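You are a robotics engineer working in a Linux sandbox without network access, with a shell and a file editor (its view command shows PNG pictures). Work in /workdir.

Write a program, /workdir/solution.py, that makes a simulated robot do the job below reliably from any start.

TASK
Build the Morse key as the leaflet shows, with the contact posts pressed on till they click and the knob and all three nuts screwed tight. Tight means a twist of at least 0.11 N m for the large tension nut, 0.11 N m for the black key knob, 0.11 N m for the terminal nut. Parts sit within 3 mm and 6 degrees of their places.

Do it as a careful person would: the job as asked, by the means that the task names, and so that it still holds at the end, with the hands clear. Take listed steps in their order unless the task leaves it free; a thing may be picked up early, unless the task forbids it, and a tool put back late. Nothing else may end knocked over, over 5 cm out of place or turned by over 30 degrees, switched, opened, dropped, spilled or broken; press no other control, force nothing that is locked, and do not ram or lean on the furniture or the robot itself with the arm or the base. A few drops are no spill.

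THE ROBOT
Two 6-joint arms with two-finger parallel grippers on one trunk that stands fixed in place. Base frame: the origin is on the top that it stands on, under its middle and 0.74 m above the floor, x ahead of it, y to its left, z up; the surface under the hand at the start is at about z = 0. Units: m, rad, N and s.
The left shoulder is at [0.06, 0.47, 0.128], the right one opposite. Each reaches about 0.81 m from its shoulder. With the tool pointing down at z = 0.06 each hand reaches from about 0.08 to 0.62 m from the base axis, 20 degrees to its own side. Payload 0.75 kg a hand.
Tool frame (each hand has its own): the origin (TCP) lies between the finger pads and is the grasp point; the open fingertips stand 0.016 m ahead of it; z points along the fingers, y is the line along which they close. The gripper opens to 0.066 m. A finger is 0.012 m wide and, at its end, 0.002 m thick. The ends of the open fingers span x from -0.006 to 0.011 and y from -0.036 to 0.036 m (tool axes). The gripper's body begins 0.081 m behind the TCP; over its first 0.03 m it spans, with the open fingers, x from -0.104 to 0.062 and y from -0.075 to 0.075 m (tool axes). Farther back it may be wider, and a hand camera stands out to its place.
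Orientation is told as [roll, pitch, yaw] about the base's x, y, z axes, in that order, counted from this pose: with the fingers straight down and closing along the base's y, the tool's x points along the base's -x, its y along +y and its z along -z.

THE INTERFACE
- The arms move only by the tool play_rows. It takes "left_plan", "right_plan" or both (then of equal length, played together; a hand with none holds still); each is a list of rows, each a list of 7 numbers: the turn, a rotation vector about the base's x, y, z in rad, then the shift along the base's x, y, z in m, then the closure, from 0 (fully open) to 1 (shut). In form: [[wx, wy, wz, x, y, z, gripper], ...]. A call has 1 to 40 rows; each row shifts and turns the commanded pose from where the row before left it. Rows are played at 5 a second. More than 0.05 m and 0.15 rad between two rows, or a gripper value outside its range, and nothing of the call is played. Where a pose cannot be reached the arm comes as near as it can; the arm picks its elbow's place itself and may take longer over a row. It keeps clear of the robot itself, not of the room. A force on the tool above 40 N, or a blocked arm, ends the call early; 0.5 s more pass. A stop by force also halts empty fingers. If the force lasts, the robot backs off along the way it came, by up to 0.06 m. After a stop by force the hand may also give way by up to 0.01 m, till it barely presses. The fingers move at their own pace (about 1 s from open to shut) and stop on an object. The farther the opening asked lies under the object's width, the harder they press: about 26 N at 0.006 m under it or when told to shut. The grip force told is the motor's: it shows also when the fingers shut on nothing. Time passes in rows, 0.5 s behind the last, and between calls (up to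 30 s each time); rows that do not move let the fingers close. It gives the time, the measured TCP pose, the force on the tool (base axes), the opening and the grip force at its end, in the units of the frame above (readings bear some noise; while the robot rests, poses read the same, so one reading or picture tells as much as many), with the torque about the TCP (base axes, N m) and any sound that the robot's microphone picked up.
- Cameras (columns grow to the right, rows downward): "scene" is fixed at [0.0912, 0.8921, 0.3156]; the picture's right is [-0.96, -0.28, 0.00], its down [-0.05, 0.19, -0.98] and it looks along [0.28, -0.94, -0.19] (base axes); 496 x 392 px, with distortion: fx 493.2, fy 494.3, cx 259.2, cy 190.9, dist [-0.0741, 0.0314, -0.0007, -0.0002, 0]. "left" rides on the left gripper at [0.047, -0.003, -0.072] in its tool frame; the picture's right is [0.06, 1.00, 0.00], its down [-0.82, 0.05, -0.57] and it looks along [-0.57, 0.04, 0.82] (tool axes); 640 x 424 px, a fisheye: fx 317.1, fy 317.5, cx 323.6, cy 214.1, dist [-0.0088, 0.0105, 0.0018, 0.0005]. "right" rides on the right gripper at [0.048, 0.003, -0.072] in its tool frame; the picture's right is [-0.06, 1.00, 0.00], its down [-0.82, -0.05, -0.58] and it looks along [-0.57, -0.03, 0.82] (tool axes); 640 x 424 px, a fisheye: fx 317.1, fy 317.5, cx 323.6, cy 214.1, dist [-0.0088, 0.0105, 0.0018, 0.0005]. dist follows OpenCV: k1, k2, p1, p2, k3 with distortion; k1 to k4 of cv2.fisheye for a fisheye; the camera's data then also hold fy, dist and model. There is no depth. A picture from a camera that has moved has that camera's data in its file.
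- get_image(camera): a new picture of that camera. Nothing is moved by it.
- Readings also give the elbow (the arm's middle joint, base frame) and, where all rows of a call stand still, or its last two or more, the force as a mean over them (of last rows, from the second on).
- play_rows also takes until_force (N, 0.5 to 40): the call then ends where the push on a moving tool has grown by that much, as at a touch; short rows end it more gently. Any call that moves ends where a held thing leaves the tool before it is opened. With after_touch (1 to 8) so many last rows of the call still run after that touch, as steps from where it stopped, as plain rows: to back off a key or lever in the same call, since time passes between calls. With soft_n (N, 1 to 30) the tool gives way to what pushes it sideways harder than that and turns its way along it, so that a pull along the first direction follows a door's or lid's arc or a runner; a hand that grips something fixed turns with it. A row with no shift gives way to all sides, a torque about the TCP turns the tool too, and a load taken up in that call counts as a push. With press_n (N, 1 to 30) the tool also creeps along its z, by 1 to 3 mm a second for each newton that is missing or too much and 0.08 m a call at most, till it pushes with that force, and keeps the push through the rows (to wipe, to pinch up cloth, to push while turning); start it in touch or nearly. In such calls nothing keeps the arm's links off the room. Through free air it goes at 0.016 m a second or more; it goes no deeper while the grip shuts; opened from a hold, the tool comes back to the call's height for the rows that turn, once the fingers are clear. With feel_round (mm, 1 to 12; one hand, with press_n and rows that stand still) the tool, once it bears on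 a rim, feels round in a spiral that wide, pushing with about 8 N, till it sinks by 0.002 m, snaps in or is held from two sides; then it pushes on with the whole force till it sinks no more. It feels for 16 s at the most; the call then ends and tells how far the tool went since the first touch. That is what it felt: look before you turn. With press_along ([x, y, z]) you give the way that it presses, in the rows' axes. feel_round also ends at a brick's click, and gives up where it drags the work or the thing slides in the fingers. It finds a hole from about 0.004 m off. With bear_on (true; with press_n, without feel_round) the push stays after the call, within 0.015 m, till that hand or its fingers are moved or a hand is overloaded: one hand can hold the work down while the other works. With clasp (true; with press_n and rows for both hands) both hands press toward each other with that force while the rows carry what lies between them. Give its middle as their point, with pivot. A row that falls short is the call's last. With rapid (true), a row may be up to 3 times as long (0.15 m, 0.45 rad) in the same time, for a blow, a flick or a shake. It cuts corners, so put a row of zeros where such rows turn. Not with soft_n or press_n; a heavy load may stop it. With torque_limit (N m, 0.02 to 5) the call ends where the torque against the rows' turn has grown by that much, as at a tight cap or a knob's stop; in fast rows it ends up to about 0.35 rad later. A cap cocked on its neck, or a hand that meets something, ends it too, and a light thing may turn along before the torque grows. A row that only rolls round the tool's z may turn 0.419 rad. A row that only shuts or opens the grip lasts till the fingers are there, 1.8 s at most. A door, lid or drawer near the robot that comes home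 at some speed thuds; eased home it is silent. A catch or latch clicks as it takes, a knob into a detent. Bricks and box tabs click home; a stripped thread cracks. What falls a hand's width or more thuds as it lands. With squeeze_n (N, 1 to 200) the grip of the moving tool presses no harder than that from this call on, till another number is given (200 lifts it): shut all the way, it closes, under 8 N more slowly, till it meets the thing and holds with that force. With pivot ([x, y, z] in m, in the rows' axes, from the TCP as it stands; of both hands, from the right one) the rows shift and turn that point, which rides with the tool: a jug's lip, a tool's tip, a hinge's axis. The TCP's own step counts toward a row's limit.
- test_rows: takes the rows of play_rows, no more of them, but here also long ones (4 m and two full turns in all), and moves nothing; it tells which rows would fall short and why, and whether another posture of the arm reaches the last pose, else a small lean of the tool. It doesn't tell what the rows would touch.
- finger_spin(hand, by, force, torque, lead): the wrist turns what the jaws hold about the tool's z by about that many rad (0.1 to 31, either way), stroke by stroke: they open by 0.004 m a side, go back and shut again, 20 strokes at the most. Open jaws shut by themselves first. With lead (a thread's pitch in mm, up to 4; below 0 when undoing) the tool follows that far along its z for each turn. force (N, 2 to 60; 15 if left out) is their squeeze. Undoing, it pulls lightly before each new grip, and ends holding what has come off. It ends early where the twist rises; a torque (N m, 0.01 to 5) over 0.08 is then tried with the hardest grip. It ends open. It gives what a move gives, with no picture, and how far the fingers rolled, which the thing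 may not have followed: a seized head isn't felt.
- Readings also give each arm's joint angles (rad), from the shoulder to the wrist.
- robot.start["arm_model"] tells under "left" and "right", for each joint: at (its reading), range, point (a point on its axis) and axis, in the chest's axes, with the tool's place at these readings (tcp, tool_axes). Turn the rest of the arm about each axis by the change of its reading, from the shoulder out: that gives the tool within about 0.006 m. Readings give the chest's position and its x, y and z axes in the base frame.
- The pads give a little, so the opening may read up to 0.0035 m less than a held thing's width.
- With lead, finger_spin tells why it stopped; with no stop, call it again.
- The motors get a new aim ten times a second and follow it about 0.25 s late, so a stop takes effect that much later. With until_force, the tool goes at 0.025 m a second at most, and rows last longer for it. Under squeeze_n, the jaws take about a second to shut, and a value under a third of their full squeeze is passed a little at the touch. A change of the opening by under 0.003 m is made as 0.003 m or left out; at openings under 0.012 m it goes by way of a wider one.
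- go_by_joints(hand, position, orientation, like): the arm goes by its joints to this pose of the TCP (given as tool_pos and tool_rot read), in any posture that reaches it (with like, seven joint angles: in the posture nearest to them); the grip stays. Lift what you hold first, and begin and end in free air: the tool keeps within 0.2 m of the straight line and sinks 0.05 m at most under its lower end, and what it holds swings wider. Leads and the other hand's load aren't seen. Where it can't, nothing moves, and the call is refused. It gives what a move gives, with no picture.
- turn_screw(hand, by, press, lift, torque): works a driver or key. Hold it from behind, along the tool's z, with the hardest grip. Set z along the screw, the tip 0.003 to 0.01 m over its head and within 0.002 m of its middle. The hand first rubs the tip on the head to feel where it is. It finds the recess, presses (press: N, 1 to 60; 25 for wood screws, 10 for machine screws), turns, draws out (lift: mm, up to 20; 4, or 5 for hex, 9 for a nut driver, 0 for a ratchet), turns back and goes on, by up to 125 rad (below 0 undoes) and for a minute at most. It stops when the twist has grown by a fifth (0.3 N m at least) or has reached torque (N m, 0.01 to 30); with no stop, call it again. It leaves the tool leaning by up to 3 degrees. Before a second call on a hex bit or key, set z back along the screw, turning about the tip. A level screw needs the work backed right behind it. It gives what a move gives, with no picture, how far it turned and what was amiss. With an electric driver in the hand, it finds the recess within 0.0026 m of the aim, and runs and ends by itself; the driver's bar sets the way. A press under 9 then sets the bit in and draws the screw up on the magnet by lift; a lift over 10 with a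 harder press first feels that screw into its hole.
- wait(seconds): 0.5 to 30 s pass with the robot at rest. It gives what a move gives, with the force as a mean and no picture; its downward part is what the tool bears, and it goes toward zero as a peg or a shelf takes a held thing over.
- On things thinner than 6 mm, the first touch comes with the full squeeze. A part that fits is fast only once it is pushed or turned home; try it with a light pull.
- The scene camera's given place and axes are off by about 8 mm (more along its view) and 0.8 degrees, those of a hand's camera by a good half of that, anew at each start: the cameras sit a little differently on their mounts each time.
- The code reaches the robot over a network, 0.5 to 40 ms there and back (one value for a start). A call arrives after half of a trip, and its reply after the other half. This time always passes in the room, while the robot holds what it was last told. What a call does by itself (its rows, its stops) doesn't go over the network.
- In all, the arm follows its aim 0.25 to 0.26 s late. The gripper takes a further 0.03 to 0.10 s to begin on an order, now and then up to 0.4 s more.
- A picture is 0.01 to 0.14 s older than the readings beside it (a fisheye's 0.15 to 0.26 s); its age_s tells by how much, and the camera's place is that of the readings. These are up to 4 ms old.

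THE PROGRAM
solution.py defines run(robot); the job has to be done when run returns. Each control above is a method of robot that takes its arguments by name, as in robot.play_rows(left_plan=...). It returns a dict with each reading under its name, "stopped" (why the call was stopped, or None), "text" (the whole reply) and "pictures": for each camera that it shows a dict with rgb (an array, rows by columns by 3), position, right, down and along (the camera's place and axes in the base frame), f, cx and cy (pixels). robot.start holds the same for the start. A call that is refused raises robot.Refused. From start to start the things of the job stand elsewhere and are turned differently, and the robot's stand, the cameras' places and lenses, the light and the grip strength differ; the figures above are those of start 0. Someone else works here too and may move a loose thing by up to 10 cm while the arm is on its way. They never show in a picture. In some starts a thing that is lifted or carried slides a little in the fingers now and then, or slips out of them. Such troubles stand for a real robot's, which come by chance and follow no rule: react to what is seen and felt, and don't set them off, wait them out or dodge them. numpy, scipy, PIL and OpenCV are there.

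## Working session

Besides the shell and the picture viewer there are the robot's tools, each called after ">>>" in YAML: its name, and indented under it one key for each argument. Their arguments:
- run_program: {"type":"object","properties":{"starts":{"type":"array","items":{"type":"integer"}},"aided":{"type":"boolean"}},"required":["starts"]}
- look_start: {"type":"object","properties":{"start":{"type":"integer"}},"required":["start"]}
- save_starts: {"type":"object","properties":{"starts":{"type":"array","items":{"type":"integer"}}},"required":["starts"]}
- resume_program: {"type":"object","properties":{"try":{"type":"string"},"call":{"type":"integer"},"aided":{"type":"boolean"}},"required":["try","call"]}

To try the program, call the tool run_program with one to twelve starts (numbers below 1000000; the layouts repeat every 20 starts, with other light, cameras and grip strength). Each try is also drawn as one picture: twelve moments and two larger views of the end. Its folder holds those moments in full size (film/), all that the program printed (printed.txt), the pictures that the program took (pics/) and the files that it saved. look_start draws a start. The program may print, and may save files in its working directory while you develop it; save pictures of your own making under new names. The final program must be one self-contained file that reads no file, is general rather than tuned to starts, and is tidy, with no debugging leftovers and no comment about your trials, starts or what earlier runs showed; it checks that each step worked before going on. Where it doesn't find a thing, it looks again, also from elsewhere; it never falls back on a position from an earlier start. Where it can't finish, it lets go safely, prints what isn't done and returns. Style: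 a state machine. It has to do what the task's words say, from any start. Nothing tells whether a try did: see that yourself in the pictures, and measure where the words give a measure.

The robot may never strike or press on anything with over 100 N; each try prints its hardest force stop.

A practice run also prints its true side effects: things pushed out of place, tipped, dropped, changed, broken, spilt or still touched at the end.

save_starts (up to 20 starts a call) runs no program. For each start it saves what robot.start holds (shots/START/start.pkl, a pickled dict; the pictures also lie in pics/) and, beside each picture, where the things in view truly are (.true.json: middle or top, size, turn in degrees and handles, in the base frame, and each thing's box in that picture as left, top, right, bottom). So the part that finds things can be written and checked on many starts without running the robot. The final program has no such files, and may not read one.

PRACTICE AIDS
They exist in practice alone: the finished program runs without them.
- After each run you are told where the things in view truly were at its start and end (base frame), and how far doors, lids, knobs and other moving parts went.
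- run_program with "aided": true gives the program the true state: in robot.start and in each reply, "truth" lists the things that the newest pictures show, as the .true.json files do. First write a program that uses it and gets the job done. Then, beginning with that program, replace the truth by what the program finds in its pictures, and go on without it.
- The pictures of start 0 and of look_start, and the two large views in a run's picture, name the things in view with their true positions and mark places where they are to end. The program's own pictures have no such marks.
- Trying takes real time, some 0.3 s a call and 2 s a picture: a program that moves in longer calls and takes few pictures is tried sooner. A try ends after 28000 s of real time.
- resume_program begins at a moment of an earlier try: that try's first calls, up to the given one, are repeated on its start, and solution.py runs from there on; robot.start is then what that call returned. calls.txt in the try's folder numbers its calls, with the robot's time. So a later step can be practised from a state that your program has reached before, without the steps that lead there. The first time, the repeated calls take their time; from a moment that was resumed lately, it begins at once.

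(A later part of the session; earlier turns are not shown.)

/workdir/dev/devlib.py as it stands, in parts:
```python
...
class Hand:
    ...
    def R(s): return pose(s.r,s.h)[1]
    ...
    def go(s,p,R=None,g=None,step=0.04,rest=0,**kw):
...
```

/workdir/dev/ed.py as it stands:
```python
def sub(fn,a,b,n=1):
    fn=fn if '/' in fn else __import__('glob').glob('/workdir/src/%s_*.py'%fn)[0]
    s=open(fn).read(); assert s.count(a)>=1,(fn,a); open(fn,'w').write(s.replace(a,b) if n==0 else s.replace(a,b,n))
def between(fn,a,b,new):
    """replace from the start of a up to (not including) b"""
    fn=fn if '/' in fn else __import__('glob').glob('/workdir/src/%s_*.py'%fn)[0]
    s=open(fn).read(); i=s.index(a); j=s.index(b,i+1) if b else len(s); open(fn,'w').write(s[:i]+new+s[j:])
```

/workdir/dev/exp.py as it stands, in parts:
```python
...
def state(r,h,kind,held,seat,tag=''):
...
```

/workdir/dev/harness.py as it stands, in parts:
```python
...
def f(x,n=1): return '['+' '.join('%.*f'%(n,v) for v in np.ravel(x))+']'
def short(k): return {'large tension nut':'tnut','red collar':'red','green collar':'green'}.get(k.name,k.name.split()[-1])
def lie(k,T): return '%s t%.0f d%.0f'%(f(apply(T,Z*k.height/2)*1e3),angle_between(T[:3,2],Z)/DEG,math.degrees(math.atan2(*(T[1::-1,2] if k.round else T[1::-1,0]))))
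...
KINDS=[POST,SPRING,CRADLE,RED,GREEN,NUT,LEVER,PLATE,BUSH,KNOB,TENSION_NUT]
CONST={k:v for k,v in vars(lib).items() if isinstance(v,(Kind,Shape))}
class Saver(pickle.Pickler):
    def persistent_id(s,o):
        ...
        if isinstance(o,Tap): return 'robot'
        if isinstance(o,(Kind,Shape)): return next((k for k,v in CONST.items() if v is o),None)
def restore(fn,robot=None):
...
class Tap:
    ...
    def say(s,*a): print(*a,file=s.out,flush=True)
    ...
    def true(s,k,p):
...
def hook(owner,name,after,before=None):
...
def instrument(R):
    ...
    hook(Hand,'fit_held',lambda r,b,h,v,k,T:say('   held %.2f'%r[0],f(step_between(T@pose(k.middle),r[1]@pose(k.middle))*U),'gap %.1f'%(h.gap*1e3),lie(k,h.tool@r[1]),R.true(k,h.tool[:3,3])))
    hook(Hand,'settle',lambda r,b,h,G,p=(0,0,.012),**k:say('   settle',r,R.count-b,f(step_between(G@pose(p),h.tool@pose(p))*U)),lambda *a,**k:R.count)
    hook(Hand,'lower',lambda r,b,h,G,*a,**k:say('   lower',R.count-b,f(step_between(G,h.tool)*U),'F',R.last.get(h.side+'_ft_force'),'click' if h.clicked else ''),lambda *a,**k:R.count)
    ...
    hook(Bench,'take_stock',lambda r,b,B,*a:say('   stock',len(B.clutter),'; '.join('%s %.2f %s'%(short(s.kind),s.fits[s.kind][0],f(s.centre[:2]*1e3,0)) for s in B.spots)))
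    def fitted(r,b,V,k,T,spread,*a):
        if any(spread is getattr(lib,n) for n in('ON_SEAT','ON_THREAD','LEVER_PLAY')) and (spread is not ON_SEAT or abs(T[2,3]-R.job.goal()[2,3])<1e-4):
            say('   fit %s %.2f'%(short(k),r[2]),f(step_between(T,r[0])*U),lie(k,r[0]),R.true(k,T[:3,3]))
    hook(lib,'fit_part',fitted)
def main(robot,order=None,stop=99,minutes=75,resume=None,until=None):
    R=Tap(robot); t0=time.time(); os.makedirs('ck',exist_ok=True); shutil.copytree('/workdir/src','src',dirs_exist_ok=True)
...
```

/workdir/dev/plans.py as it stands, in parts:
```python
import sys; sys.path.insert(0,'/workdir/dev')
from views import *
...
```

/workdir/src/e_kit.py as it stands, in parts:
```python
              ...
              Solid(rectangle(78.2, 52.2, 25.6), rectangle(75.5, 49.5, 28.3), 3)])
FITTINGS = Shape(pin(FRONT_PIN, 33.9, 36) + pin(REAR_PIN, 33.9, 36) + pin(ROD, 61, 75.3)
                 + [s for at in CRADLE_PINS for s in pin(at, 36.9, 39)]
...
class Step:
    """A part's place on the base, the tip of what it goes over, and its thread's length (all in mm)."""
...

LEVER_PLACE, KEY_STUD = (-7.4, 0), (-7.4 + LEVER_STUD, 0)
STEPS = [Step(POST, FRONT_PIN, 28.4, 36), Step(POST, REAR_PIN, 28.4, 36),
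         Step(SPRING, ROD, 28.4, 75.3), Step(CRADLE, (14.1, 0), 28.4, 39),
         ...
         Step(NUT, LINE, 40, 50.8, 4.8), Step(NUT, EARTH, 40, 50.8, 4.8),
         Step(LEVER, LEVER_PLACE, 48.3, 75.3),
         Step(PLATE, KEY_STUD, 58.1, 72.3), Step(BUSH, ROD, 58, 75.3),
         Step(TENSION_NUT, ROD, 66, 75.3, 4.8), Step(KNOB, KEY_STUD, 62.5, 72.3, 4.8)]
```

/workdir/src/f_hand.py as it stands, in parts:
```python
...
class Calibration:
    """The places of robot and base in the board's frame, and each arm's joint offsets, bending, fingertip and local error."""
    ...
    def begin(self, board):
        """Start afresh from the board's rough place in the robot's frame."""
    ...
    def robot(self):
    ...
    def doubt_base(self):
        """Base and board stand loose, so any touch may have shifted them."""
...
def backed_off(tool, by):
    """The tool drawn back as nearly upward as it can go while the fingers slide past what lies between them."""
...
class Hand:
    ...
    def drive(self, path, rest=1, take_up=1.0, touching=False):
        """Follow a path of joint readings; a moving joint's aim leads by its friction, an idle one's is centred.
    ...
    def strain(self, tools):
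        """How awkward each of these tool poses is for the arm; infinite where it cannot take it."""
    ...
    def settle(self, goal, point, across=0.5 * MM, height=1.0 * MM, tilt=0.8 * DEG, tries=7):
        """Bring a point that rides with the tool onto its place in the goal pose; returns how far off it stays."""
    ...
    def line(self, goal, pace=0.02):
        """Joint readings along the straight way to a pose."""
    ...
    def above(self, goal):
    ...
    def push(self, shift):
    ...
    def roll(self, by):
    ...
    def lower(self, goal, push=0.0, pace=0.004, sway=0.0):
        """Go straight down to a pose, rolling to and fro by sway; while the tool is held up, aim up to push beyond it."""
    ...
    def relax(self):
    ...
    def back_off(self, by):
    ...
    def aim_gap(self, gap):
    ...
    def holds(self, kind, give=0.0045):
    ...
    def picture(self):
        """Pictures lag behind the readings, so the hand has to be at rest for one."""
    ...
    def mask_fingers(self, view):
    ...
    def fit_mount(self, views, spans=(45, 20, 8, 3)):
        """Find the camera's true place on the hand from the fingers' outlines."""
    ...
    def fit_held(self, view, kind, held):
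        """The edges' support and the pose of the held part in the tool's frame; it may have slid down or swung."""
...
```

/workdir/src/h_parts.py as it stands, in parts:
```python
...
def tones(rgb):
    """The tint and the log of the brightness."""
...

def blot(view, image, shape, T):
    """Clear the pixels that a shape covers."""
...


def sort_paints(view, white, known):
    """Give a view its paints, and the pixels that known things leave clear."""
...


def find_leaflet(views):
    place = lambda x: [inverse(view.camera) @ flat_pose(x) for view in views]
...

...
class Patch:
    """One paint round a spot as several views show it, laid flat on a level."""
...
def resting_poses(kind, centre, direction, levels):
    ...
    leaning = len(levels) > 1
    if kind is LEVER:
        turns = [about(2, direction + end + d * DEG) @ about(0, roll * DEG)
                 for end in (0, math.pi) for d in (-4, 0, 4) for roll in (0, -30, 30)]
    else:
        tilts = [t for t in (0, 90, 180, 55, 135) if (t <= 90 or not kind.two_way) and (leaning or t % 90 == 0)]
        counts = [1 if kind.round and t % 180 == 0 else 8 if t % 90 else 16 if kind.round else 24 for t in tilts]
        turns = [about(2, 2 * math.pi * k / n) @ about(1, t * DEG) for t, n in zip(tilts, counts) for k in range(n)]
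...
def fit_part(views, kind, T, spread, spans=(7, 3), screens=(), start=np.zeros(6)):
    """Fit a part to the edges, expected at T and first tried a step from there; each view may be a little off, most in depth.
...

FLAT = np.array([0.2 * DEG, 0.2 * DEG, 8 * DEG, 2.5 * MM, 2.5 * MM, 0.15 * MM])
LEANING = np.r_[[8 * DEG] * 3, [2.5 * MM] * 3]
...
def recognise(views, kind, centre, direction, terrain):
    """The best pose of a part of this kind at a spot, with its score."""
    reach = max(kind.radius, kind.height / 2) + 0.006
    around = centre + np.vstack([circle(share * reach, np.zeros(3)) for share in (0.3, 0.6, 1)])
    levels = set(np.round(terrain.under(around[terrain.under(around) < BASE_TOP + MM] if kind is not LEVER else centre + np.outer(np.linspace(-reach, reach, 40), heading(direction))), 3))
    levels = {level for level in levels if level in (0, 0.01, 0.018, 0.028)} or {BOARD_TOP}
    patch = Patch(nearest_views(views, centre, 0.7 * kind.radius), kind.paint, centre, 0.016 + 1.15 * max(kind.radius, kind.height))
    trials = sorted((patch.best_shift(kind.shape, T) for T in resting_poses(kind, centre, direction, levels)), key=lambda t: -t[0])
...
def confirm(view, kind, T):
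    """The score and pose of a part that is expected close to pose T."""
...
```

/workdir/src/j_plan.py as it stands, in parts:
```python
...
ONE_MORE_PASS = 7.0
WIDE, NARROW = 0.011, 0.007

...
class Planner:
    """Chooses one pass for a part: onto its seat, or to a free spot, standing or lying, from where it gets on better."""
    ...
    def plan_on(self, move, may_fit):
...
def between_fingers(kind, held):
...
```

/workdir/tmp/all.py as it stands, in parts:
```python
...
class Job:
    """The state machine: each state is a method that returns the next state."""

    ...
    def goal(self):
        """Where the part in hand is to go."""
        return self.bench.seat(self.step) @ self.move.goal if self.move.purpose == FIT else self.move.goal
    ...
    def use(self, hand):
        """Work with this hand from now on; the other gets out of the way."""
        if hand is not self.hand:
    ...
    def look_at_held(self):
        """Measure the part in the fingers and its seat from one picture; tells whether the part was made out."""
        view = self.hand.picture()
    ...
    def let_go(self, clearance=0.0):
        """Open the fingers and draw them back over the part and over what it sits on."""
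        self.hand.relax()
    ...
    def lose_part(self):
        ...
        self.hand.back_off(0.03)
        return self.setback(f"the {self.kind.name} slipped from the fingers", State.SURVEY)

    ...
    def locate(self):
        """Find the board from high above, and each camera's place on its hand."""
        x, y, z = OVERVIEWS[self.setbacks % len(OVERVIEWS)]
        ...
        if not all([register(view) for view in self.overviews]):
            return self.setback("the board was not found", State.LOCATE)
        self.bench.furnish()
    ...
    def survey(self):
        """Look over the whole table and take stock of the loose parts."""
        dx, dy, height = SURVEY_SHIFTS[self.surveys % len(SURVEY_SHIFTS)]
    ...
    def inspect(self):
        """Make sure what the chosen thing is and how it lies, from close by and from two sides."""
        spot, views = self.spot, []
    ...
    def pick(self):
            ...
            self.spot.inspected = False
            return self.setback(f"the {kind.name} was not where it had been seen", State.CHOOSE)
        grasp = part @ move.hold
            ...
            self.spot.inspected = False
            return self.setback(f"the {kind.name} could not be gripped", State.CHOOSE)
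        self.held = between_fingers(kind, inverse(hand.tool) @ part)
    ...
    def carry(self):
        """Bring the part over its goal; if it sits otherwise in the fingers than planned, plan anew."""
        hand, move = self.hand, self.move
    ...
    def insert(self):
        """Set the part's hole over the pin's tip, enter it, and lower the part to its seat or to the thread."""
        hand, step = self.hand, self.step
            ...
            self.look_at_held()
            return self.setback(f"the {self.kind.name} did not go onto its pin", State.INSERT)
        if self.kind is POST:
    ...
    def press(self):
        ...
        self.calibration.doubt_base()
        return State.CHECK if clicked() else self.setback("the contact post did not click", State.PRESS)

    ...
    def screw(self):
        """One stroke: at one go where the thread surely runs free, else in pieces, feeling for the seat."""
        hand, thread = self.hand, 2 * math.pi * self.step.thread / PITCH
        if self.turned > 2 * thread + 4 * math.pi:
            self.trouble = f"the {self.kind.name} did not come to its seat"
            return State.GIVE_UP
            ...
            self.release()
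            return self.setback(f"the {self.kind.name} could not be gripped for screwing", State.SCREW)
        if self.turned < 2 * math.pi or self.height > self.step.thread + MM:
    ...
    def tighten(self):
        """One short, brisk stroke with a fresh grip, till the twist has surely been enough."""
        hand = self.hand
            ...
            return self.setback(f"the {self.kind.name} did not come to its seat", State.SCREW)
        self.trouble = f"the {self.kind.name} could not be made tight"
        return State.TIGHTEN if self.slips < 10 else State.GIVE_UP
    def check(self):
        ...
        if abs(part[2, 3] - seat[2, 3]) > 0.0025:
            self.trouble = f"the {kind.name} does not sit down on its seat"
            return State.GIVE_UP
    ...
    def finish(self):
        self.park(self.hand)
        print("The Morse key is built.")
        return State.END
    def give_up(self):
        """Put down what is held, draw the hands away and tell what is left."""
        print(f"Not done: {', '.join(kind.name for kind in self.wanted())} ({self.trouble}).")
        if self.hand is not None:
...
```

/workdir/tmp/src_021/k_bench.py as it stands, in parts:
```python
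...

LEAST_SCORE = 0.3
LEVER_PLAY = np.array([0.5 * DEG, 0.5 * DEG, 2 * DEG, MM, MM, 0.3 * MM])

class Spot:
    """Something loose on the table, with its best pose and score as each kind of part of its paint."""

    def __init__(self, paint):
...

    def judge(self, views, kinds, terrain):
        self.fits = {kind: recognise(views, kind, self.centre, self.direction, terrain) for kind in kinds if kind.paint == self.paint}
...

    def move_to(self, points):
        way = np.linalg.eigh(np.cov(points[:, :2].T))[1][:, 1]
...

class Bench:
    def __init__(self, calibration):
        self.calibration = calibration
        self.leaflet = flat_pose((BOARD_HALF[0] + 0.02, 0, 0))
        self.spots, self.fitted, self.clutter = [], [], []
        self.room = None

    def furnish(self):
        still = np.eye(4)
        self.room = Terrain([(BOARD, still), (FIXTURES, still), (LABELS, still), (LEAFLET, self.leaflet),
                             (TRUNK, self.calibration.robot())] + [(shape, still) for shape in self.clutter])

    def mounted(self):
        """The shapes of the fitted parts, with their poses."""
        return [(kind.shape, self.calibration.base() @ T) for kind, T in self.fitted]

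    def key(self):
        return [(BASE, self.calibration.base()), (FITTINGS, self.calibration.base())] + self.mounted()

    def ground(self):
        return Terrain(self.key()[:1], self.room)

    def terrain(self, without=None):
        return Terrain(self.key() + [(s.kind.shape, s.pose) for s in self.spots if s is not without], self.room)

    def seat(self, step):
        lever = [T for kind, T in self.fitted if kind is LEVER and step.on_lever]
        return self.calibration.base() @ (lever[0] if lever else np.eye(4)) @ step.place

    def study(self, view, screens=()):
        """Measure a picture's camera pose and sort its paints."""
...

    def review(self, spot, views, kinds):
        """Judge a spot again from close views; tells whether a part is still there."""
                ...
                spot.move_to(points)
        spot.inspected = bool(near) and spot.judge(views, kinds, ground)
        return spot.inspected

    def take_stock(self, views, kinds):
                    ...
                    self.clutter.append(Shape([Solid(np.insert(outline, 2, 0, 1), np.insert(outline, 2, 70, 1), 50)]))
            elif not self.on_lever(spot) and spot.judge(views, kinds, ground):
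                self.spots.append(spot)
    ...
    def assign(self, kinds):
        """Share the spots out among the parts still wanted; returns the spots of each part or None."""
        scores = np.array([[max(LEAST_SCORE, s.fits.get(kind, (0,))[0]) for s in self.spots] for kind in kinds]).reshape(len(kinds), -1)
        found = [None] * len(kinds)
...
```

```bash
cd /workdir; cat > tmp/e2.py <<'EOF'
import sys; sys.path.insert(0,'/workdir/dev')
from ed import *
sub('e','FITTINGS = Shape(','BASE_FACE = Shape(block(-73, 73, -47, 47, 28, 28.4, 5))\nFITTINGS = Shape(')
between('h','def blot(','def find_leaflet','''def covered(view, things, margin):
    """The pixels that these shapes cover, and so many more all round."""
    image = np.zeros_like(view.free)
    for shape, T in things:
        for solid in shape.solids:
            points = apply(inverse(view.camera) @ T, np.vstack([solid.edges[:, 0], solid.corners]))
            pixels = view.pixels(points[points[:, 2] > 0.2 * np.linalg.norm(points, axis=1)])
            if len(pixels) > 2:
                cv2.fillConvexPoly(image, cv2.convexHull(np.round(pixels).astype(np.int32)), 1)
    return cv2.dilate(image, np.ones((2 * margin + 1,) * 2, np.uint8)) > 0


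def sort_paints(view, white, known, base):
    """Give a view its paints, and the pixels that known things leave clear; on the black base only bright ones count."""
    tone = tones(cv2.GaussianBlur(view.rgb.astype(np.float32), (0, 0), 0.8)) - white
    index = np.clip(np.round(tone[..., :2] / TINT_STEP) + 128, 0, 255).astype(int)
    view.white, view.paints = white, PAINT_TABLE[index[..., 0], index[..., 1]].transpose(2, 0, 1).copy()
    clear = (view.free > 0) & ~covered(view, known, 3)
    face = clear & covered(view, [(BASE_FACE, base)], 0)
    bright = tone[..., 2] > np.median(tone[face, 2]) + 0.35 if face.any() else face
    view.clear = np.uint8(clear & (~covered(view, [(BASE, base)], 2) | face & bright))


''')
between('h','    around = centre + np.vstack([circle(share','    patch = Patch(nearest','''    if kind is LEVER:
        around = centre + np.outer(np.linspace(-reach, reach, 40), heading(direction))
    else:
        around = centre + np.vstack([circle(share * reach, np.zeros(3)) for share in (0.3, 0.6, 1)])
    levels = [level for level in LEVELS if np.abs(terrain.under(around) - level).min() < 0.6 * MM] or [BOARD_TOP]
''')
sub('h','''FLAT = np.array(''','''LEVELS = (0.0, BOARD_TOP, 0.018, BASE_TOP)
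FLAT = np.array(''')
between('k','LEAST_SCORE =','\n\nclass Spot','''LEAST_SCORE, SURE_SCORE = 0.3, 0.5
LEVER_PLAY = np.array([0.5 * DEG, 0.4 * DEG, 2 * DEG, 0.7 * MM, 0.7 * MM, 0.3 * MM])
''')
between('k','    def judge(','    def move_to','''    def judge(self, views, kinds, terrain, least):
        """Tells whether it may be one of these kinds."""
        fits = {kind: recognise(views, kind, self.centre, self.direction, terrain) for kind in kinds if kind.paint == self.paint}
        self.fits = {kind: fit for kind, fit in fits.items() if fit[0] > least}
        self.kind = max(self.fits, key=lambda kind: fits[kind][0], default=None)
        return self.kind is not None

''')
between('k','class Bench:','    def study(','''class Bench:
    def __init__(self, calibration, hands):
        self.calibration, self.hands = calibration, hands
        self.leaflet, self.lever_play = flat_pose((BOARD_HALF[0] + 0.02, 0, 0)), np.eye(4)
        self.spots, self.fitted, self.clutter = [], [], []
        self.room = None

    def surroundings(self):
        shoulders = [self.calibration.robot() @ pose(hand.arm.shoulder * (1, 1, 0)) for hand in self.hands]
        return [(LEAFLET, self.leaflet), (LABELS, np.eye(4))] + [(SHOULDER, T) for T in shoulders]

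    def furnish(self):
        still = [(shape, np.eye(4)) for shape in [BOARD, FIXTURES] + self.clutter]
        self.room = Terrain(still + self.surroundings() + [(TRUNK, self.calibration.robot())])

    def seat(self, step):
        return self.calibration.base() @ (self.lever_play if step.with_lever else np.eye(4)) @ step.place

    def mounted(self):
        """The shapes of the fitted parts, with their poses."""
        return [(step.kind.shape, self.seat(step)) for step in self.fitted]

    def ground(self):
        return Terrain([(BASE, self.calibration.base())], self.room)

    def terrain(self, without=None):
        key = [(shape, self.calibration.base()) for shape in (BASE, FITTINGS)] + self.mounted()
        return Terrain(key + [(spot.kind.shape, spot.pose) for spot in self.spots if spot is not without], self.room)

''')
between('k','        sort_paints(view','    def review(','''        base = self.calibration.base()
        sort_paints(view, view.hand.white, self.surroundings() + [(FITTINGS, base)] + self.mounted(), base)

    def follow_lever(self, view, screens):
        """The fitted lever has some play, so its pose is measured anew."""
        base, place = self.calibration.base(), pose(np.array(LEVER_PLACE + (48.3,)) * MM)
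        kind = LEVER_WITH_PLATE if any(step.kind is PLATE for step in self.fitted) else LEVER
        screens = screens + [(step.kind.shape, self.seat(step)) for step in self.fitted if not step.with_lever]
        trials = [fit_part([view], kind, base @ place, LEVER_PLAY, (8, 5, 3), screens, np.r_[Z * yaw * DEG, 0, 0, 0])
                  for yaw in (0, -3, 3)]
        found, _, support = max(trials, key=lambda trial: trial[2])
        if support > 0.35:
            self.lever_play = inverse(base) @ found @ inverse(place)

''')
sub('k','def review(self, spot, views, kinds):','def review(self, spot, views, kinds, least):')
sub('k','spot.judge(views, kinds, ground)\n        return','spot.judge(views, kinds, ground, least)\n        return')
sub('k','spot.judge(views, kinds, ground):','spot.judge(views, kinds, ground, LEAST_SCORE):')
sub('k','max(LEAST_SCORE, s.fits.get(kind, (0,))[0])','s.fits.get(kind, (LEAST_SCORE,))[0]')
sub('e','LEVER_PLACE, KEY_STUD = (-7.4, 0), (-7.4 + LEVER_STUD, 0)\n','LEVER_STEP, KEY_STUD = Step(LEVER, (-7.4, 0), 48.3, 75.3), (-7.4 + LEVER_STUD, 0)\n')
sub('e','''         Step(LEVER, LEVER_PLACE, 48.3, 75.3),
         Step(PLATE''','''         LEVER_STEP, Step(PLATE''')
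sub('k','pose(np.array(LEVER_PLACE + (48.3,)) * MM)','LEVER_STEP.place')
EOF
python tmp/e2.py
cat > src/l_job.py <<'EOF'
# --------------------------------------------------------------------------
# The job
# --------------------------------------------------------------------------

SIDES = {"left": 1, "right": -1}
OVERVIEWS = [(0.27, 0.22, 0.28), (0.22, 0.18, 0.34), (0.33, 0.2, 0.24)]
# Where each hand surveys its half of the board: x, y, yaw and the fingers' opening.
SURVEY = [(-0.13, 0.17, 0, OPEN), (-0.01, 0.17, 0, 0.04), (0.11, 0.17, 0, OPEN),
          (0, 0.07, -1.57, 0.02), (0, 0.19, -1.57, OPEN), (0, 0.31, -1.57, OPEN)]
SURVEY_SHIFTS = [(0, 0, 0.15), (0.02, 0.05, 0.13), (-0.02, -0.04, 0.17)]
MOST_SETBACKS, MOST_PASSES = 14, 14
TRIES_ASIDE = np.array([0 * X, 0 * X, X, -X, Y, -Y]) * 1.2 * MM
FINGERTIPS, SCREWING_PADS = np.array([3.2, 0, 16]) * MM, np.array([2, 0, 12.5]) * MM
ON_SEAT = np.array([1.5 * DEG, 1.5 * DEG, 2 * DEG, 0.7 * MM, 0.7 * MM, 1.5 * MM])
ON_THREAD = np.array([0.5 * DEG, 0.5 * DEG, 0.5 * DEG, MM, MM, 0.3 * MM])
ADVANCE, STROKE, PIECE, FREE_MARGIN = 0.8 * MM / math.tau, 2.8, 0.41, 7.0
TIGHT, SEATED = 0.11, 0.07


class State(enum.Enum):
    (LOCATE, SURVEY, CHOOSE, INSPECT, PLAN, PICK, CARRY, SET_DOWN, INSERT, CHECK, PRESS, APPROACH, SCREW, TIGHTEN,
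     FINISH, GIVE_UP, END) = range(17)


class Job:
    """The state machine: each state is a method that returns the next state."""

    def __init__(self, robot):
        self.robot, self.calibration = robot, Calibration()
        self.hands = [Hand(robot, side, self.calibration) for side in SIDES]
        self.bench = Bench(self.calibration, self.hands)
        self.random = np.random.default_rng(0)
        self.state, self.surveys, self.overviews = State.LOCATE, 0, []
        self.hand = self.spot = self.move = self.held = self.trouble = None
        self.begin_step()

    def advance(self):
        if self.setbacks > MOST_SETBACKS and self.held is None:
            self.state = State.GIVE_UP
        self.state = getattr(self, self.state.name.lower())()

    def begin_step(self):
        self.setbacks = self.passes = self.misses = 0
        self.height, self.tight = None, False
        self.turned, self.free_twists, self.twists = 0.0, [], []
        for hand in self.hands:
            hand.clicked = False

    @property
    def done(self):
        return len(self.bench.fitted)

    @property
    def step(self):
        return STEPS[self.done]

    @property
    def kind(self):
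        return self.step.kind

    def wanted(self):
        return [step.kind for step in STEPS[self.done:]]

    def on_pin(self):
        """The pose of the part once it has been put on its pin."""
        return shifted(self.bench.seat(self.step), Z * self.height)

    def goal(self):
        """Where the part in hand is to go."""
        return self.bench.seat(self.step) @ self.move.goal if self.move.purpose == FIT else self.move.goal

    def clicked(self):
        return any(hand.clicked for hand in self.hands)

    def planner(self):
        return Planner(self.hands, self.bench.terrain(self.spot), self.kind, self.bench.seat(self.step), self.step.rise)

    def setback(self, trouble, state):
        self.trouble, self.setbacks = f"the {self.kind.name} {trouble}", self.setbacks + 1
        return state

    def note_part(self, T):
        """Keep in mind where the part now is; with None, that it lies nowhere."""
        self.bench.spots = [spot for spot in self.bench.spots if spot is not self.spot]
        self.spot = None if T is None else Spot.of_part(self.kind, T)
        self.bench.spots += [self.spot] if self.spot else []

    def park(self, hand):
        place = self.calibration.robot() @ pose((0.27, SIDES[hand.side] * 0.42, 0.2), tool_axes())
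        if norm(hand.tool[:3, 3] - place[:3, 3]) > 0.03:
            travel(hand, place, self.bench.terrain())

    def use(self, hand):
        """Work with this hand from now on; the other gets out of the way."""
        if hand is not self.hand:
            self.park(self.hands[1 - self.hands.index(hand)])
        self.hand = hand
        return hand

    def hover(self, point, gap, rolls):
        """Bring the hand that reaches best upright over a point."""
        options = [(hand, upright_tool(hand, point, roll) @ pose(-PADS)) for hand in self.hands for roll in rolls]
        terrain, points = self.bench.terrain(), hand_points(gap)
        hand, tool = min(options, key=lambda option: option[0].strain(option[1]) + (option[0] is not self.hand)
                         + terrain.crowding(shifted(option[1], -Z * 0.016)[None], *points)[0] * (len(rolls) > 1))
        self.use(hand).aim_gap(gap)
        travel(hand, tool, terrain)
        return hand

    def look_at(self, centre, wish, distance, hands):
        terrain = self.bench.terrain()
        hand, tool = outlook(hands, terrain, centre, wish, distance, self.hand)
        self.use(hand).aim_gap(OPEN)
        travel(hand, tool, terrain)
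        return self.bench.study(hand.picture())

    def follow_lever(self, view, part):
        if self.kind in (PLATE, KNOB):
            self.bench.follow_lever(view, [(self.kind.shape, part)])

    def look_at_held(self):
        """Measure the part in the fingers and its seat from one picture; tells whether the part was made out."""
        view = self.hand.picture()
        support, held = self.hand.fit_held(view, self.kind, self.held)
        if support > 0.33:
            self.held = held
        self.bench.study(view, [(self.kind.shape, self.hand.tool @ self.held)])
        if self.move.purpose == FIT:
            self.follow_lever(view, self.hand.tool @ self.held)
        return support > 0.33

    def let_go(self, clearance=0.0):
        """Open the fingers and draw them back over the part and over what it sits on."""
        self.hand.relax()
        self.hand.grip(self.kind.width + NARROW)
        self.held = None
        self.hand.back_off(max(0.025, clearance))

    # ---- Finding things

    def locate(self):
        """Find the board from high above, and each camera's place on its hand."""
        x, y, z = OVERVIEWS[self.setbacks % len(OVERVIEWS)]
        self.calibration.begin((0, 0, 0))
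        for hand in sorted(self.hands, key=lambda hand: SIDES[hand.side] * hand.told[1, 3]):
            travel(hand, pose((x, SIDES[hand.side] * y, z), tool_axes()), Terrain([]))
        self.overviews = [hand.picture() for hand in self.hands]
        for hand, view in zip(self.hands, self.overviews):
            hand.fit_mount([view])
            view.camera = hand.tool @ hand.mount
            hand.mask_fingers(view)
        self.calibration.begin(locate_board(self.overviews))
        if not all([register(view) for view in self.overviews]):
            return self.setback("has no place, as the board was not found", State.LOCATE)
        self.bench.furnish()
        return State.SURVEY

    def survey(self):
        """Look over the whole table and take stock of the loose parts."""
        dx, dy, height = SURVEY_SHIFTS[self.surveys % len(SURVEY_SHIFTS)]
        terrain, views = self.bench.terrain(), list(self.overviews)
        for hand in sorted(self.hands, key=lambda hand: hand is not self.hand):
            side = SIDES[self.use(hand).side]
            for x, y, yaw, gap in SURVEY:
                hand.aim_gap(gap)
                travel(hand, pose((x + dx, side * (y + dy), height), tool_axes(side * yaw)), terrain)
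                views.append(hand.picture())
            if self.overviews:
                hand.fit_mount([view for view in views if view.hand is hand], (12, 6, 3))
        for view in views:
            view.hand.mask_fingers(view)
        for view in views * (2 if self.overviews else 1):
            register(view, self.bench.mounted())
        if self.overviews:
            self.bench.leaflet = find_leaflet(views)
        for view in views:
            self.bench.paint(view)
        self.bench.take_stock(views, set(self.wanted()))
        self.surveys, self.overviews = self.surveys + 1, []
        return State.CHOOSE

    def choose(self):
        if self.done == len(STEPS):
            return State.FINISH
        found = [spot for spot in self.bench.assign(self.wanted()) if spot and spot.kind is self.kind]
        self.spot = max(found, key=lambda spot: (spot.inspected, spot.fits[self.kind][0]), default=None)
        if self.spot is None:
            return self.setback("was not found", State.SURVEY if self.height is None else State.CHECK)
        return State.PLAN if self.spot.inspected else State.INSPECT

    def inspect(self):
        """Make sure what the chosen thing is and how it lies, from close by and from two sides."""
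        spot, views = self.spot, []
        distance = 0.056 + 0.8 * max(0, self.kind.radius - 0.02)
        across = heading(spot.direction + (math.pi / 2 if self.kind is LEVER else 0.5 * self.setbacks))
        for way in (1, -1):
            views.append(self.look_at(spot.centre, way * across + 1.1 * Z, distance, [self.hand] if views else self.hands))
        if not self.bench.review(spot, views, set(self.wanted()), max(LEAST_SCORE, SURE_SCORE - 0.03 * self.setbacks)):
            self.note_part(None)
        return State.CHOOSE

    # ---- Moving a part

    def plan(self):
        self.passes += 1
        self.move = self.planner().plan(self.spot.pose, lambda shape: self.random.exponential(0.7 * self.setbacks, shape[1:]))
        if self.move.hand is None or self.passes > MOST_PASSES:
            self.spot.inspected = False
            return self.setback("could not be brought to its place", State.CHOOSE)
        return State.PICK

    def pick(self):
        move, kind = self.move, self.kind
        hand = self.use(move.hand)
        hand.aim_gap(kind.width + move.gap)
        self.spot.inspected = False
        if not travel(hand, backed_off(move.part @ move.hold, 0.03), self.bench.terrain()):
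            return self.setback("could not be reached", State.CHOOSE)
        score, part = confirm(self.bench.study(hand.picture()), kind, move.part)
        if score < LEAST_SCORE:
            return self.setback("was not where it had been seen", State.CHOOSE)
        grasp = part @ move.hold
        hand.drive(hand.line(backed_off(grasp, 0.004), 0.009))
        if hand.settle(grasp, PADS, across=0.7 * MM, height=0.7 * MM, tilt=1.2 * DEG) < 3.5 * MM:
            hand.grip(0)
        if not hand.holds(kind):
            hand.grip(kind.width + move.gap)
            hand.back_off(0.03)
            return self.setback("could not be gripped", State.CHOOSE)
        self.held, self.height, self.misses = between_fingers(kind, inverse(hand.tool) @ part), None, 0
        self.note_part(None)
        hand.back_off(0.015)
        return State.CARRY

    def carry(self):
        """Bring the part over its goal; if it sits otherwise in the fingers than planned, plan anew."""
        hand, move = self.hand, self.move
        over = shifted(self.goal() @ inverse(self.held), Z * (0.012 + self.step.rise * (move.purpose == FIT)))
        arrived = hand.holds(self.kind) and travel(hand, over, self.bench.terrain(), apply(self.held, self.kind.points))
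        if not hand.holds(self.kind):
            self.held = None
            hand.back_off(0.02)
            return self.setback("slipped from the fingers", State.SURVEY)
        seen = self.look_at_held()
        change = step_between(pose(PADS), self.held @ move.hold @ pose(PADS))
        if move.purpose == FIT and not (seen and arrived):
            return self.reroute("could not be lined up over its pin", False)
        if (norm(change[:3]) > 7 * DEG or norm(change[3:]) > 0.004 or not arrived) and self.setbacks <= MOST_SETBACKS:
            return self.reroute("slid in the fingers", seen)
        return State.INSERT if move.purpose == FIT else State.SET_DOWN

    def reroute(self, trouble, may_fit):
        """Find another goal for the part in hand; if there is none, it goes back where it was."""
        move = self.move._replace(hold=inverse(self.held))
        self.move = self.planner().plan_on(move, may_fit)
        if self.move.hand is None:
            self.move = move._replace(goal=move.part, purpose=LAY)
        return self.setback(trouble, State.CARRY)

    def set_down(self):
        hand, goal = self.hand, self.goal()
        tool = goal @ inverse(self.held)
        hand.drive(hand.line(shifted(tool, Z * 0.004), 0.005))
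        hand.settle(shifted(tool, Z * 0.003), PADS, across=2 * MM, height=1.5 * MM, tilt=1.2 * DEG, tries=3)
        hand.lower(shifted(tool, -Z * MM), 0.002, 0.002)
        shift = (hand.tool @ self.held - goal)[:3, 3] * (1, 1, 0)
        self.let_go()
        self.note_part(shifted(goal, shift + Z * (BOARD_TOP - apply(goal, self.kind.shape.corners)[:, 2].min())))
        self.spot.inspected = self.move.purpose == STAND
        return State.CHOOSE

    # ---- Fitting a part

    def insert(self):
        """Set the part's hole over the pin's tip, enter it, and lower the part to its seat or to the thread."""
        hand, step = self.hand, self.step
        aside = hand.tool[:3, :3] @ TRIES_ASIDE[self.misses % len(TRIES_ASIDE)] * (1, 1, 0)
        tool_at = lambda height: shifted(self.goal() @ inverse(self.held), aside + Z * height)
        hand.drive(hand.line(tool_at(step.rise + 0.004), 0.005))
        hand.settle(tool_at(step.rise + 0.003), self.held[:3, 3], across=MM, height=1.5 * MM, tries=3)
        self.look_at_held()
        hand.settle(tool_at(step.rise + 0.0025), self.held[:3, 3], height=1.2 * MM)
        hand.lower(tool_at(step.rise - 0.004), 0.002, 0.002)
        entered = hand.above(tool_at(step.rise)) < -2 * MM
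        if entered:
            pace, sway = (MM, 4.5 * DEG) if self.kind is LEVER else (4 * MM, 0)
            hand.lower(tool_at(step.thread - 0.5 * MM), 0.006, pace, sway)
        self.calibration.doubt_base()
        if not entered and hand.holds(self.kind):
            self.misses += 1
            hand.drive(hand.line(tool_at(step.rise + 0.008), 0.005))
            self.look_at_held()
            if self.misses >= len(TRIES_ASIDE) or self.setbacks > MOST_SETBACKS:
                return self.reroute("did not go onto its pin", False)
            return self.setback("did not go onto its pin", State.INSERT)
        self.height, self.turned = step.thread, 0.0
        self.note_part(self.on_pin())
        if self.kind is POST and hand.holds(POST):
            self.bear_down(tool_at(0), 0.012)
        self.let_go(step.rise - step.thread - self.kind.heights[0] + 0.016)
        return State.CHECK

    def sight(self, around):
        """The edges' support and the pose of the part on its pin, from one picture taken aslant."""
        kind, expected = self.kind, self.on_pin()
        across = expected[:3, 1] if kind is LEVER else unit((self.hand.tool @ self.hand.mount - expected)[:3, 3] * (1, 1, 0))
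        wish = about(2, around) @ across + Z
        view = self.look_at(apply(expected, kind.middle), wish, 0.06 + 0.5 * kind.radius, [self.hand])
        self.follow_lever(view, expected)
        seat = self.bench.seat(self.step)
        starts = [self.on_pin()] + [shifted(seat, Z * height) for height in np.arange(0, self.step.rise + 0.003, 0.003)]
        if kind is LEVER:
            starts += [seat @ pose(Z * 0.009, about(1, pitch * DEG)) for pitch in (-13, 13)]
        trials = [fit_part([view], kind, start, ON_SEAT, (7, 3), self.bench.mounted()) for start in starts]
        part, _, support = max(trials, key=lambda trial: trial[2] + 0.08 * (trial is trials[0]))
        return support, part

    def check(self):
        """See how the part sits on its pin, in doubt from a second side too, and go on with what it still needs."""
        step, kind = self.step, self.kind
        self.note_part(self.on_pin())
        support, part = self.sight(0.9 * self.setbacks * (kind is not LEVER))
        if support < 0.5 or abs(part[2, 3] - self.on_pin()[2, 3]) > 2 * MM:
            support, part = max((support, part), self.sight(2.2), key=lambda sighting: sighting[0])
        if support < 0.4:
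            self.note_part(None)
            return self.setback("was not seen on its pin", State.SURVEY)
        if abs(part[2, 3] - self.on_pin()[2, 3]) > 2 * MM:
            self.height, self.tight = max(0.0, part[2, 3] - self.bench.seat(step)[2, 3]), False
        self.note_part(part)
        if kind is POST and not self.clicked():
            return self.setback("did not click", State.PRESS)
        if step.thread and not self.tight:
            return State.APPROACH
        if self.height > 2.5 * MM:
            return self.setback("does not sit down on its seat", State.PLAN)
        self.note_part(None)
        self.bench.fitted.append(step)
        self.begin_step()
        return State.CHOOSE

    def press(self):
        """Press the post home with the shut fingertips."""
        hand = self.hover(apply(self.on_pin(), Z * (POST.height + 0.022)), 0, (-2, -1, 0, 1, 2))
        self.bench.study(hand.picture())
        top = shifted(hand.tool, apply(self.on_pin(), Z * POST.height) - apply(hand.tool, FINGERTIPS))
        hand.drive(hand.line(shifted(top, Z * 0.007), 0.006))
        hand.settle(shifted(top, Z * 0.005), FINGERTIPS, height=1.5 * MM)
        hand.lower(top, pace=0.002)
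        self.bear_down(top, 0.021)
        hand.relax()
        hand.back_off(0.025)
        return State.CHECK

    def bear_down(self, home, most):
        """Push ever harder and then stir a little, till the post clicks or the fingers slide off."""
        stir = np.diff([0 * X] + [0.003 * heading(k * math.pi / 3) for k in range(7)] + [0 * X], axis=0)
        for shift in [-Z * 0.003] * round(most / 0.003) + list(stir):
            if not (self.clicked() or self.hand.stopped or self.hand.above(home) < -0.003):
                self.hand.push(shift)
        self.calibration.doubt_base()

    # ---- Screwing

    def approach(self):
        self.hover(apply(self.on_pin(), Z * (self.kind.heights[0] + 0.016)), self.kind.width + ROOMY, [-STROKE])
        return State.SCREW

    def take_hold(self, roll):
        """Grip the threaded part with the wrist's last joint at roll and its axis on the part's."""
        hand, kind = self.hand, self.kind
        hand.roll(roll - hand.q[5])
        view = self.bench.study(hand.picture())
        self.follow_lever(view, self.on_pin())
        part, _, support = fit_part([view], kind, self.on_pin(), ON_THREAD, (10, 5, 3), self.bench.mounted())
        grip = apply(part if support > 0.35 else self.on_pin(), Z * kind.heights[0])
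        tool = upright_tool(hand, grip, roll) @ pose(-SCREWING_PADS)
        if hand.settle(tool, SCREWING_PADS, across=0.6 * MM, tilt=1.2 * DEG) < 2.5 * MM:
            hand.grip(0)
        self.calibration.doubt_base()
        return hand.holds(kind, 1.9 * MM)

    def release(self):
        self.hand.grip(self.kind.width + ROOMY)
        self.hand.relax()

    def stop_screwing(self, trouble):
        self.release()
        self.hand.back_off(0.025)
        return self.setback(trouble, State.CHECK)

    def screw(self):
        """One stroke: at one go where the thread surely runs free, else in pieces, feeling for the seat."""
        hand, thread, seated = self.hand, self.step.thread, False
        if self.turned > thread / ADVANCE + 3 * math.tau:
            self.turned -= 2 * math.tau
            return self.stop_screwing("did not come to its seat")
        if not self.take_hold(-STROKE):
            return self.stop_screwing("could not be gripped for screwing")
        if self.height > thread - ADVANCE * math.tau:
            hand.lower(shifted(hand.tool, -Z * (0.002 + max(0, self.height - thread))))
        while hand.q[5] < STROKE - 0.1 and not (seated or hand.stopped) and hand.holds(self.kind):
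            by = min(STROKE - hand.q[5], max(PIECE, thread / ADVANCE - FREE_MARGIN - self.turned))
            hand.roll(by)
            self.turned += by
            self.height = max(0.0, min(self.height, thread) - ADVANCE * by)
            seated = len(self.free_twists) > 1 and hand.twist - np.median(self.free_twists) > SEATED
            if not seated:
                self.free_twists.append(hand.twist)
        if hand.stopped:
            return self.stop_screwing("jammed")
        self.release()
        self.twists = []
        return State.TIGHTEN if seated else State.SCREW

    def tighten(self):
        """One short, brisk stroke with a fresh grip, till the twist has surely been enough."""
        hand = self.hand
        if not self.take_hold(min(hand.q[5], STROKE - PIECE)):
            return self.stop_screwing("could not be gripped for tightening")
        hand.roll(PIECE)
        self.turned += PIECE
        self.twists.append(hand.twist - np.median(self.free_twists))
        self.release()
        count, lately = len(self.twists), np.mean(self.twists[-3:])
        if count > 1 and lately < SEATED:
            return State.SCREW
        self.tight = (count > 1 and lately > TIGHT + 0.08) or (count > 4 and lately > TIGHT - 0.02)
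        if self.tight:
            self.height = 0.0
            hand.back_off(0.025)
            return State.CHECK
        return State.TIGHTEN if count < 10 else self.stop_screwing("could not be made tight")

    # ---- Ending

    def finish(self):
        self.park(self.hand)
        print("The Morse key is built.")
        return State.END

    def give_up(self):
        """Draw the hands away, which hold nothing by now, and tell what is left."""
        print(f"Not done: {', '.join(kind.name for kind in self.wanted())} ({self.trouble}).")
        if self.hand is not None:
            self.hand.back_off(0.03)
            self.park(self.hand)
        return State.END


def run(robot):
    job = Job(robot)
    while job.state is not State.END:
        job.advance()
EOF
python - <<'EOF'
import sys; sys.path.insert(0,'/workdir/dev')
from ed import *
sub('j','WIDE, NARROW = 0.011, 0.007','ROOMY, WIDE, NARROW = 0.016, 0.011, 0.007')
sub('l','''        self.bench.fitted.append(step)
''','''        self.bench.fitted.append(step)
        if kind is LEVER:
            self.bench.lever_play = inverse(self.calibration.base()) @ part @ inverse(step.place)
''')
H='/workdir/dev/harness.py'
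sub(H,"lambda r,b,h,G,p=(0,0,.012),**k:say('   settle',r,R.count-b,","lambda r,b,h,G,p,**k:say('   settle',R.count-b,")
between(H,"    def fitted(r","    hook(lib,'fit_part'","""    def fitted(r,b,V,k,T,spread,*a):
        if spread is ON_THREAD: say('   fit %s %.2f'%(short(k),r[2]),f(step_between(T,r[0])*U),R.true(k,T[:3,3]))
    hook(Job,'sight',lambda r,b,j,a:say('   sight %.2f'%r[0],f(step_between(j.on_pin(),r[1])*U),lie(j.kind,r[1]),R.true(j.kind,r[1][:3,3])))
    hook(Bench,'follow_lever',lambda r,b,B,*a:say('   lever',f(step_between(LEVER_STEP.place,B.lever_play@LEVER_STEP.place)*U),R.true(LEVER,0*Z)))
""")
sub(H,"if isinstance(v,(Kind,Shape))}","if isinstance(v,(Kind,Shape))}; CONST.update({'step%d'%k:s for k,s in enumerate(STEPS)})")
sub(H,"if isinstance(o,(Kind,Shape)): return","if isinstance(o,(Kind,Shape,Step)): return")
EOF
python dev/names.py; cat dev/percept.py dev/plans.py
```

```text
unused run
never set SIZE
never set CORNER
import sys; sys.path.insert(0,'/workdir/dev')
from views import *
from view import mosaic
import time
KINDS=[POST,SPRING,CRADLE,RED,GREEN,NUT,LEVER,PLATE,BUSH,KNOB,TENSION_NUT]
def prepared(r):
    V=views(r); leaf=find_leaflet(V[:14])
    white={}
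    for v in V:
        w=board_tone(v); white[v.side]=white[v.side] if w is None else w
        sort_paints(v,white[v.side],[(LEAFLET,leaf),(LABELS,np.eye(4)),(BASE,v.base),(FITTINGS,v.base)])
    return V,leaf
def levels(k,c):
    r=max(k.radius,k.height/2)+.004; a=np.linspace(0,6.28,12); L=set(np.round(ground(c[0]+r*np.cos(a),c[1]+r*np.sin(a)),4))
    if k in(LEVER,PLATE): L.add(.018)
    return L
def truths(V):
    out=[]
    for v in V:
        for t in v.truth:
            if t['name'] in [k.name for k in KINDS]:
                out=[o for o in out if not(o['name']==t['name'] and (norm(o['centre']-t['centre'])<.005 or t['name'] not in('contact post','terminal nut')))]+[t]
    return out
if __name__=='__main__':
  for r in sys.argv[1:]:
    t0=time.time(); V,leaf=prepared(r if '_' in r else '019_start'+r); t1=time.time(); S=find_spots(V); t2=time.time(); TR=truths(V)
    print(r,len(S),'spots','%.1f %.1f'%(t1-t0,t2-t1))
    for paint,c,d,a in S:
        near=min(TR,key=lambda t:norm((t['centre']-c)[:2])); dist=norm((near['centre']-c)[:2])
        res=sorted([(recognise(V,k,c,d,levels(k,c))+(k,)) for k in KINDS if k.paint==paint and a<.003],key=lambda x:-x[0])
        txt=' '.join('%s:%.2f'%(k.name.split()[-1],s) for s,T,k in res[:2] if T is not None)
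        if res and res[0][1] is not None:
            s,T,k=res[0]; e=(apply(T,Z*k.height/2)-near['centre'])*1e3; tl=angle_between(T[:3,2],Z)/DEG
            tt=near['tilt']
            if k.two_way: tl,tt=min(tl,180-tl),min(tt,180-tt)
            bad=k.name!=near['name'] or norm(e)>2.5 or abs(tl-tt)>8
            if bad or (len(res)>1 and res[1][0]>s-.12) or s<.7: print('  ','BAD' if bad else '   ',paint,(c*1e3).round(),int(a*1e6),near['name'],near['tilt'],'d%.0f'%(dist*1e3),'|',txt,e.round(1),int(tl))
        else: print('   none',paint,(c*1e3).round(),int(a*1e6),near['name'] if dist<.02 else '')
    for t in TR:
        if min(norm((t['centre']-s[1])[:2]) for s in S)>.012: print('   MISSED',t['name'],t['centre']*1e3)
    print('   %.1f s'%(time.time()-t2))
import sys; sys.path.insert(0,'/workdir/dev')
from views import *
import views as VW, time
from devlib import load
class H0(Hand):
    pass
def setup(r):
    V=views(r); cal=Calibration(); cal.numbers[:3]=V[-1].robot[0,3],V[-1].robot[1,3],math.atan2(V[-1].robot[1,0],V[-1].robot[0,0])
    f=open('/workdir/runs/%s/log.pkl'%r,'rb'); e=pickle.load(f); e=e[0] if isinstance(e,list) else e
    for p in e['r']['pictures'].values(): p['rgb']=cv2.imdecode(np.frombuffer(p['rgb'],np.uint8),cv2.IMREAD_COLOR)
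    hands={s:Hand(Fake(e['r']),s,cal) for s in('left','right')}; b=Bench(cal); b.leaflet=find_leaflet(V[:14])
    for v in V: b.paint(hands[v.side],v)
    b.take_stock(V,KINDS); return V,b,list(hands.values())
def truths(V):
    out=[]
    for v in V:
        for t in v.truth:
            if t['name'] in [k.name for k in KINDS]:
                out=[o for o in out if not(o['name']==t['name'] and (norm(o['centre']-t['centre'])<.005 or t['name'] not in('contact post','terminal nut')))]+[t]
    return out
def describe(m):
    if m.hand is None: return 'NONE'
    G=m.part@m.hold; D=m.goal@m.hold; ln=lambda T:math.degrees(math.atan2(-T[2,0],-T[2,2]))
    return '%s%s %.1f(%d,%d>%d%s)'%(m.hand.side[0].upper(),['fit','stand','lay'][m.purpose],m.cost,math.degrees(math.asin(G[2,1])),ln(G),ln(D),'n' if m.gap==NARROW else '')+('' if m.purpose==FIT else '@%d,%d'%tuple(m.goal[:2,3]*1e3))
if __name__=='__main__':
  for r in sys.argv[1:]:
    t0=time.time(); V,b,hands=setup(r if '_' in r else '019_start'+r); TR=truths(V); t1=time.time()
    found=b.assign([s.kind for s in STEPS]); print(r,len(b.spots),'spots',len(b.clutter),'%.1f s'%(t1-t0))
    for step,spot in zip(STEPS,found):
        k=step.kind
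        if spot is None: print('   MISSING',k.name); b.fitted.append((k,b.seat(step))); continue
        near=min(TR,key=lambda t:norm((t['centre']-spot.centre)[:2])); e=(apply(spot.pose,Z*k.height/2)-near['centre'])*1e3; tl=angle_between(spot.pose[:3,2],Z)/DEG; tt=near['tilt']
        if k.two_way: tl,tt=min(tl,180-tl),min(tt,180-tt)
        note='' if k.name==near['name'] and norm(e)<3.5 and abs(tl-tt)<9 else ' BAD %s %s tilt %d/%d'%(near['name'],e.round(1),tl,tt)
        ter=b.terrain(spot); pl=Planner(hands,ter,k,b.seat(step),step.rise); T=spot.pose; txt=[]; worst=0
        for n in range(5):
            m=pl.plan(T,np.zeros); txt.append(describe(m))
            if m.hand is None or m.purpose==FIT: break
            T=m.goal.copy(); T[2,3]-=(apply(T,k.shape.corners)[:,2].min()-.01)
        if note or len(txt)>1 or m.cost>5: print('   %-8s'%k.name.split()[-1],(spot.centre[:2]*1e3).round(),'t%d'%tl,' '.join(txt),note)
        b.spots.remove(spot); b.fitted.append((k,b.seat(step)))
    print('   %.1f s'%(time.time()-t1))
```

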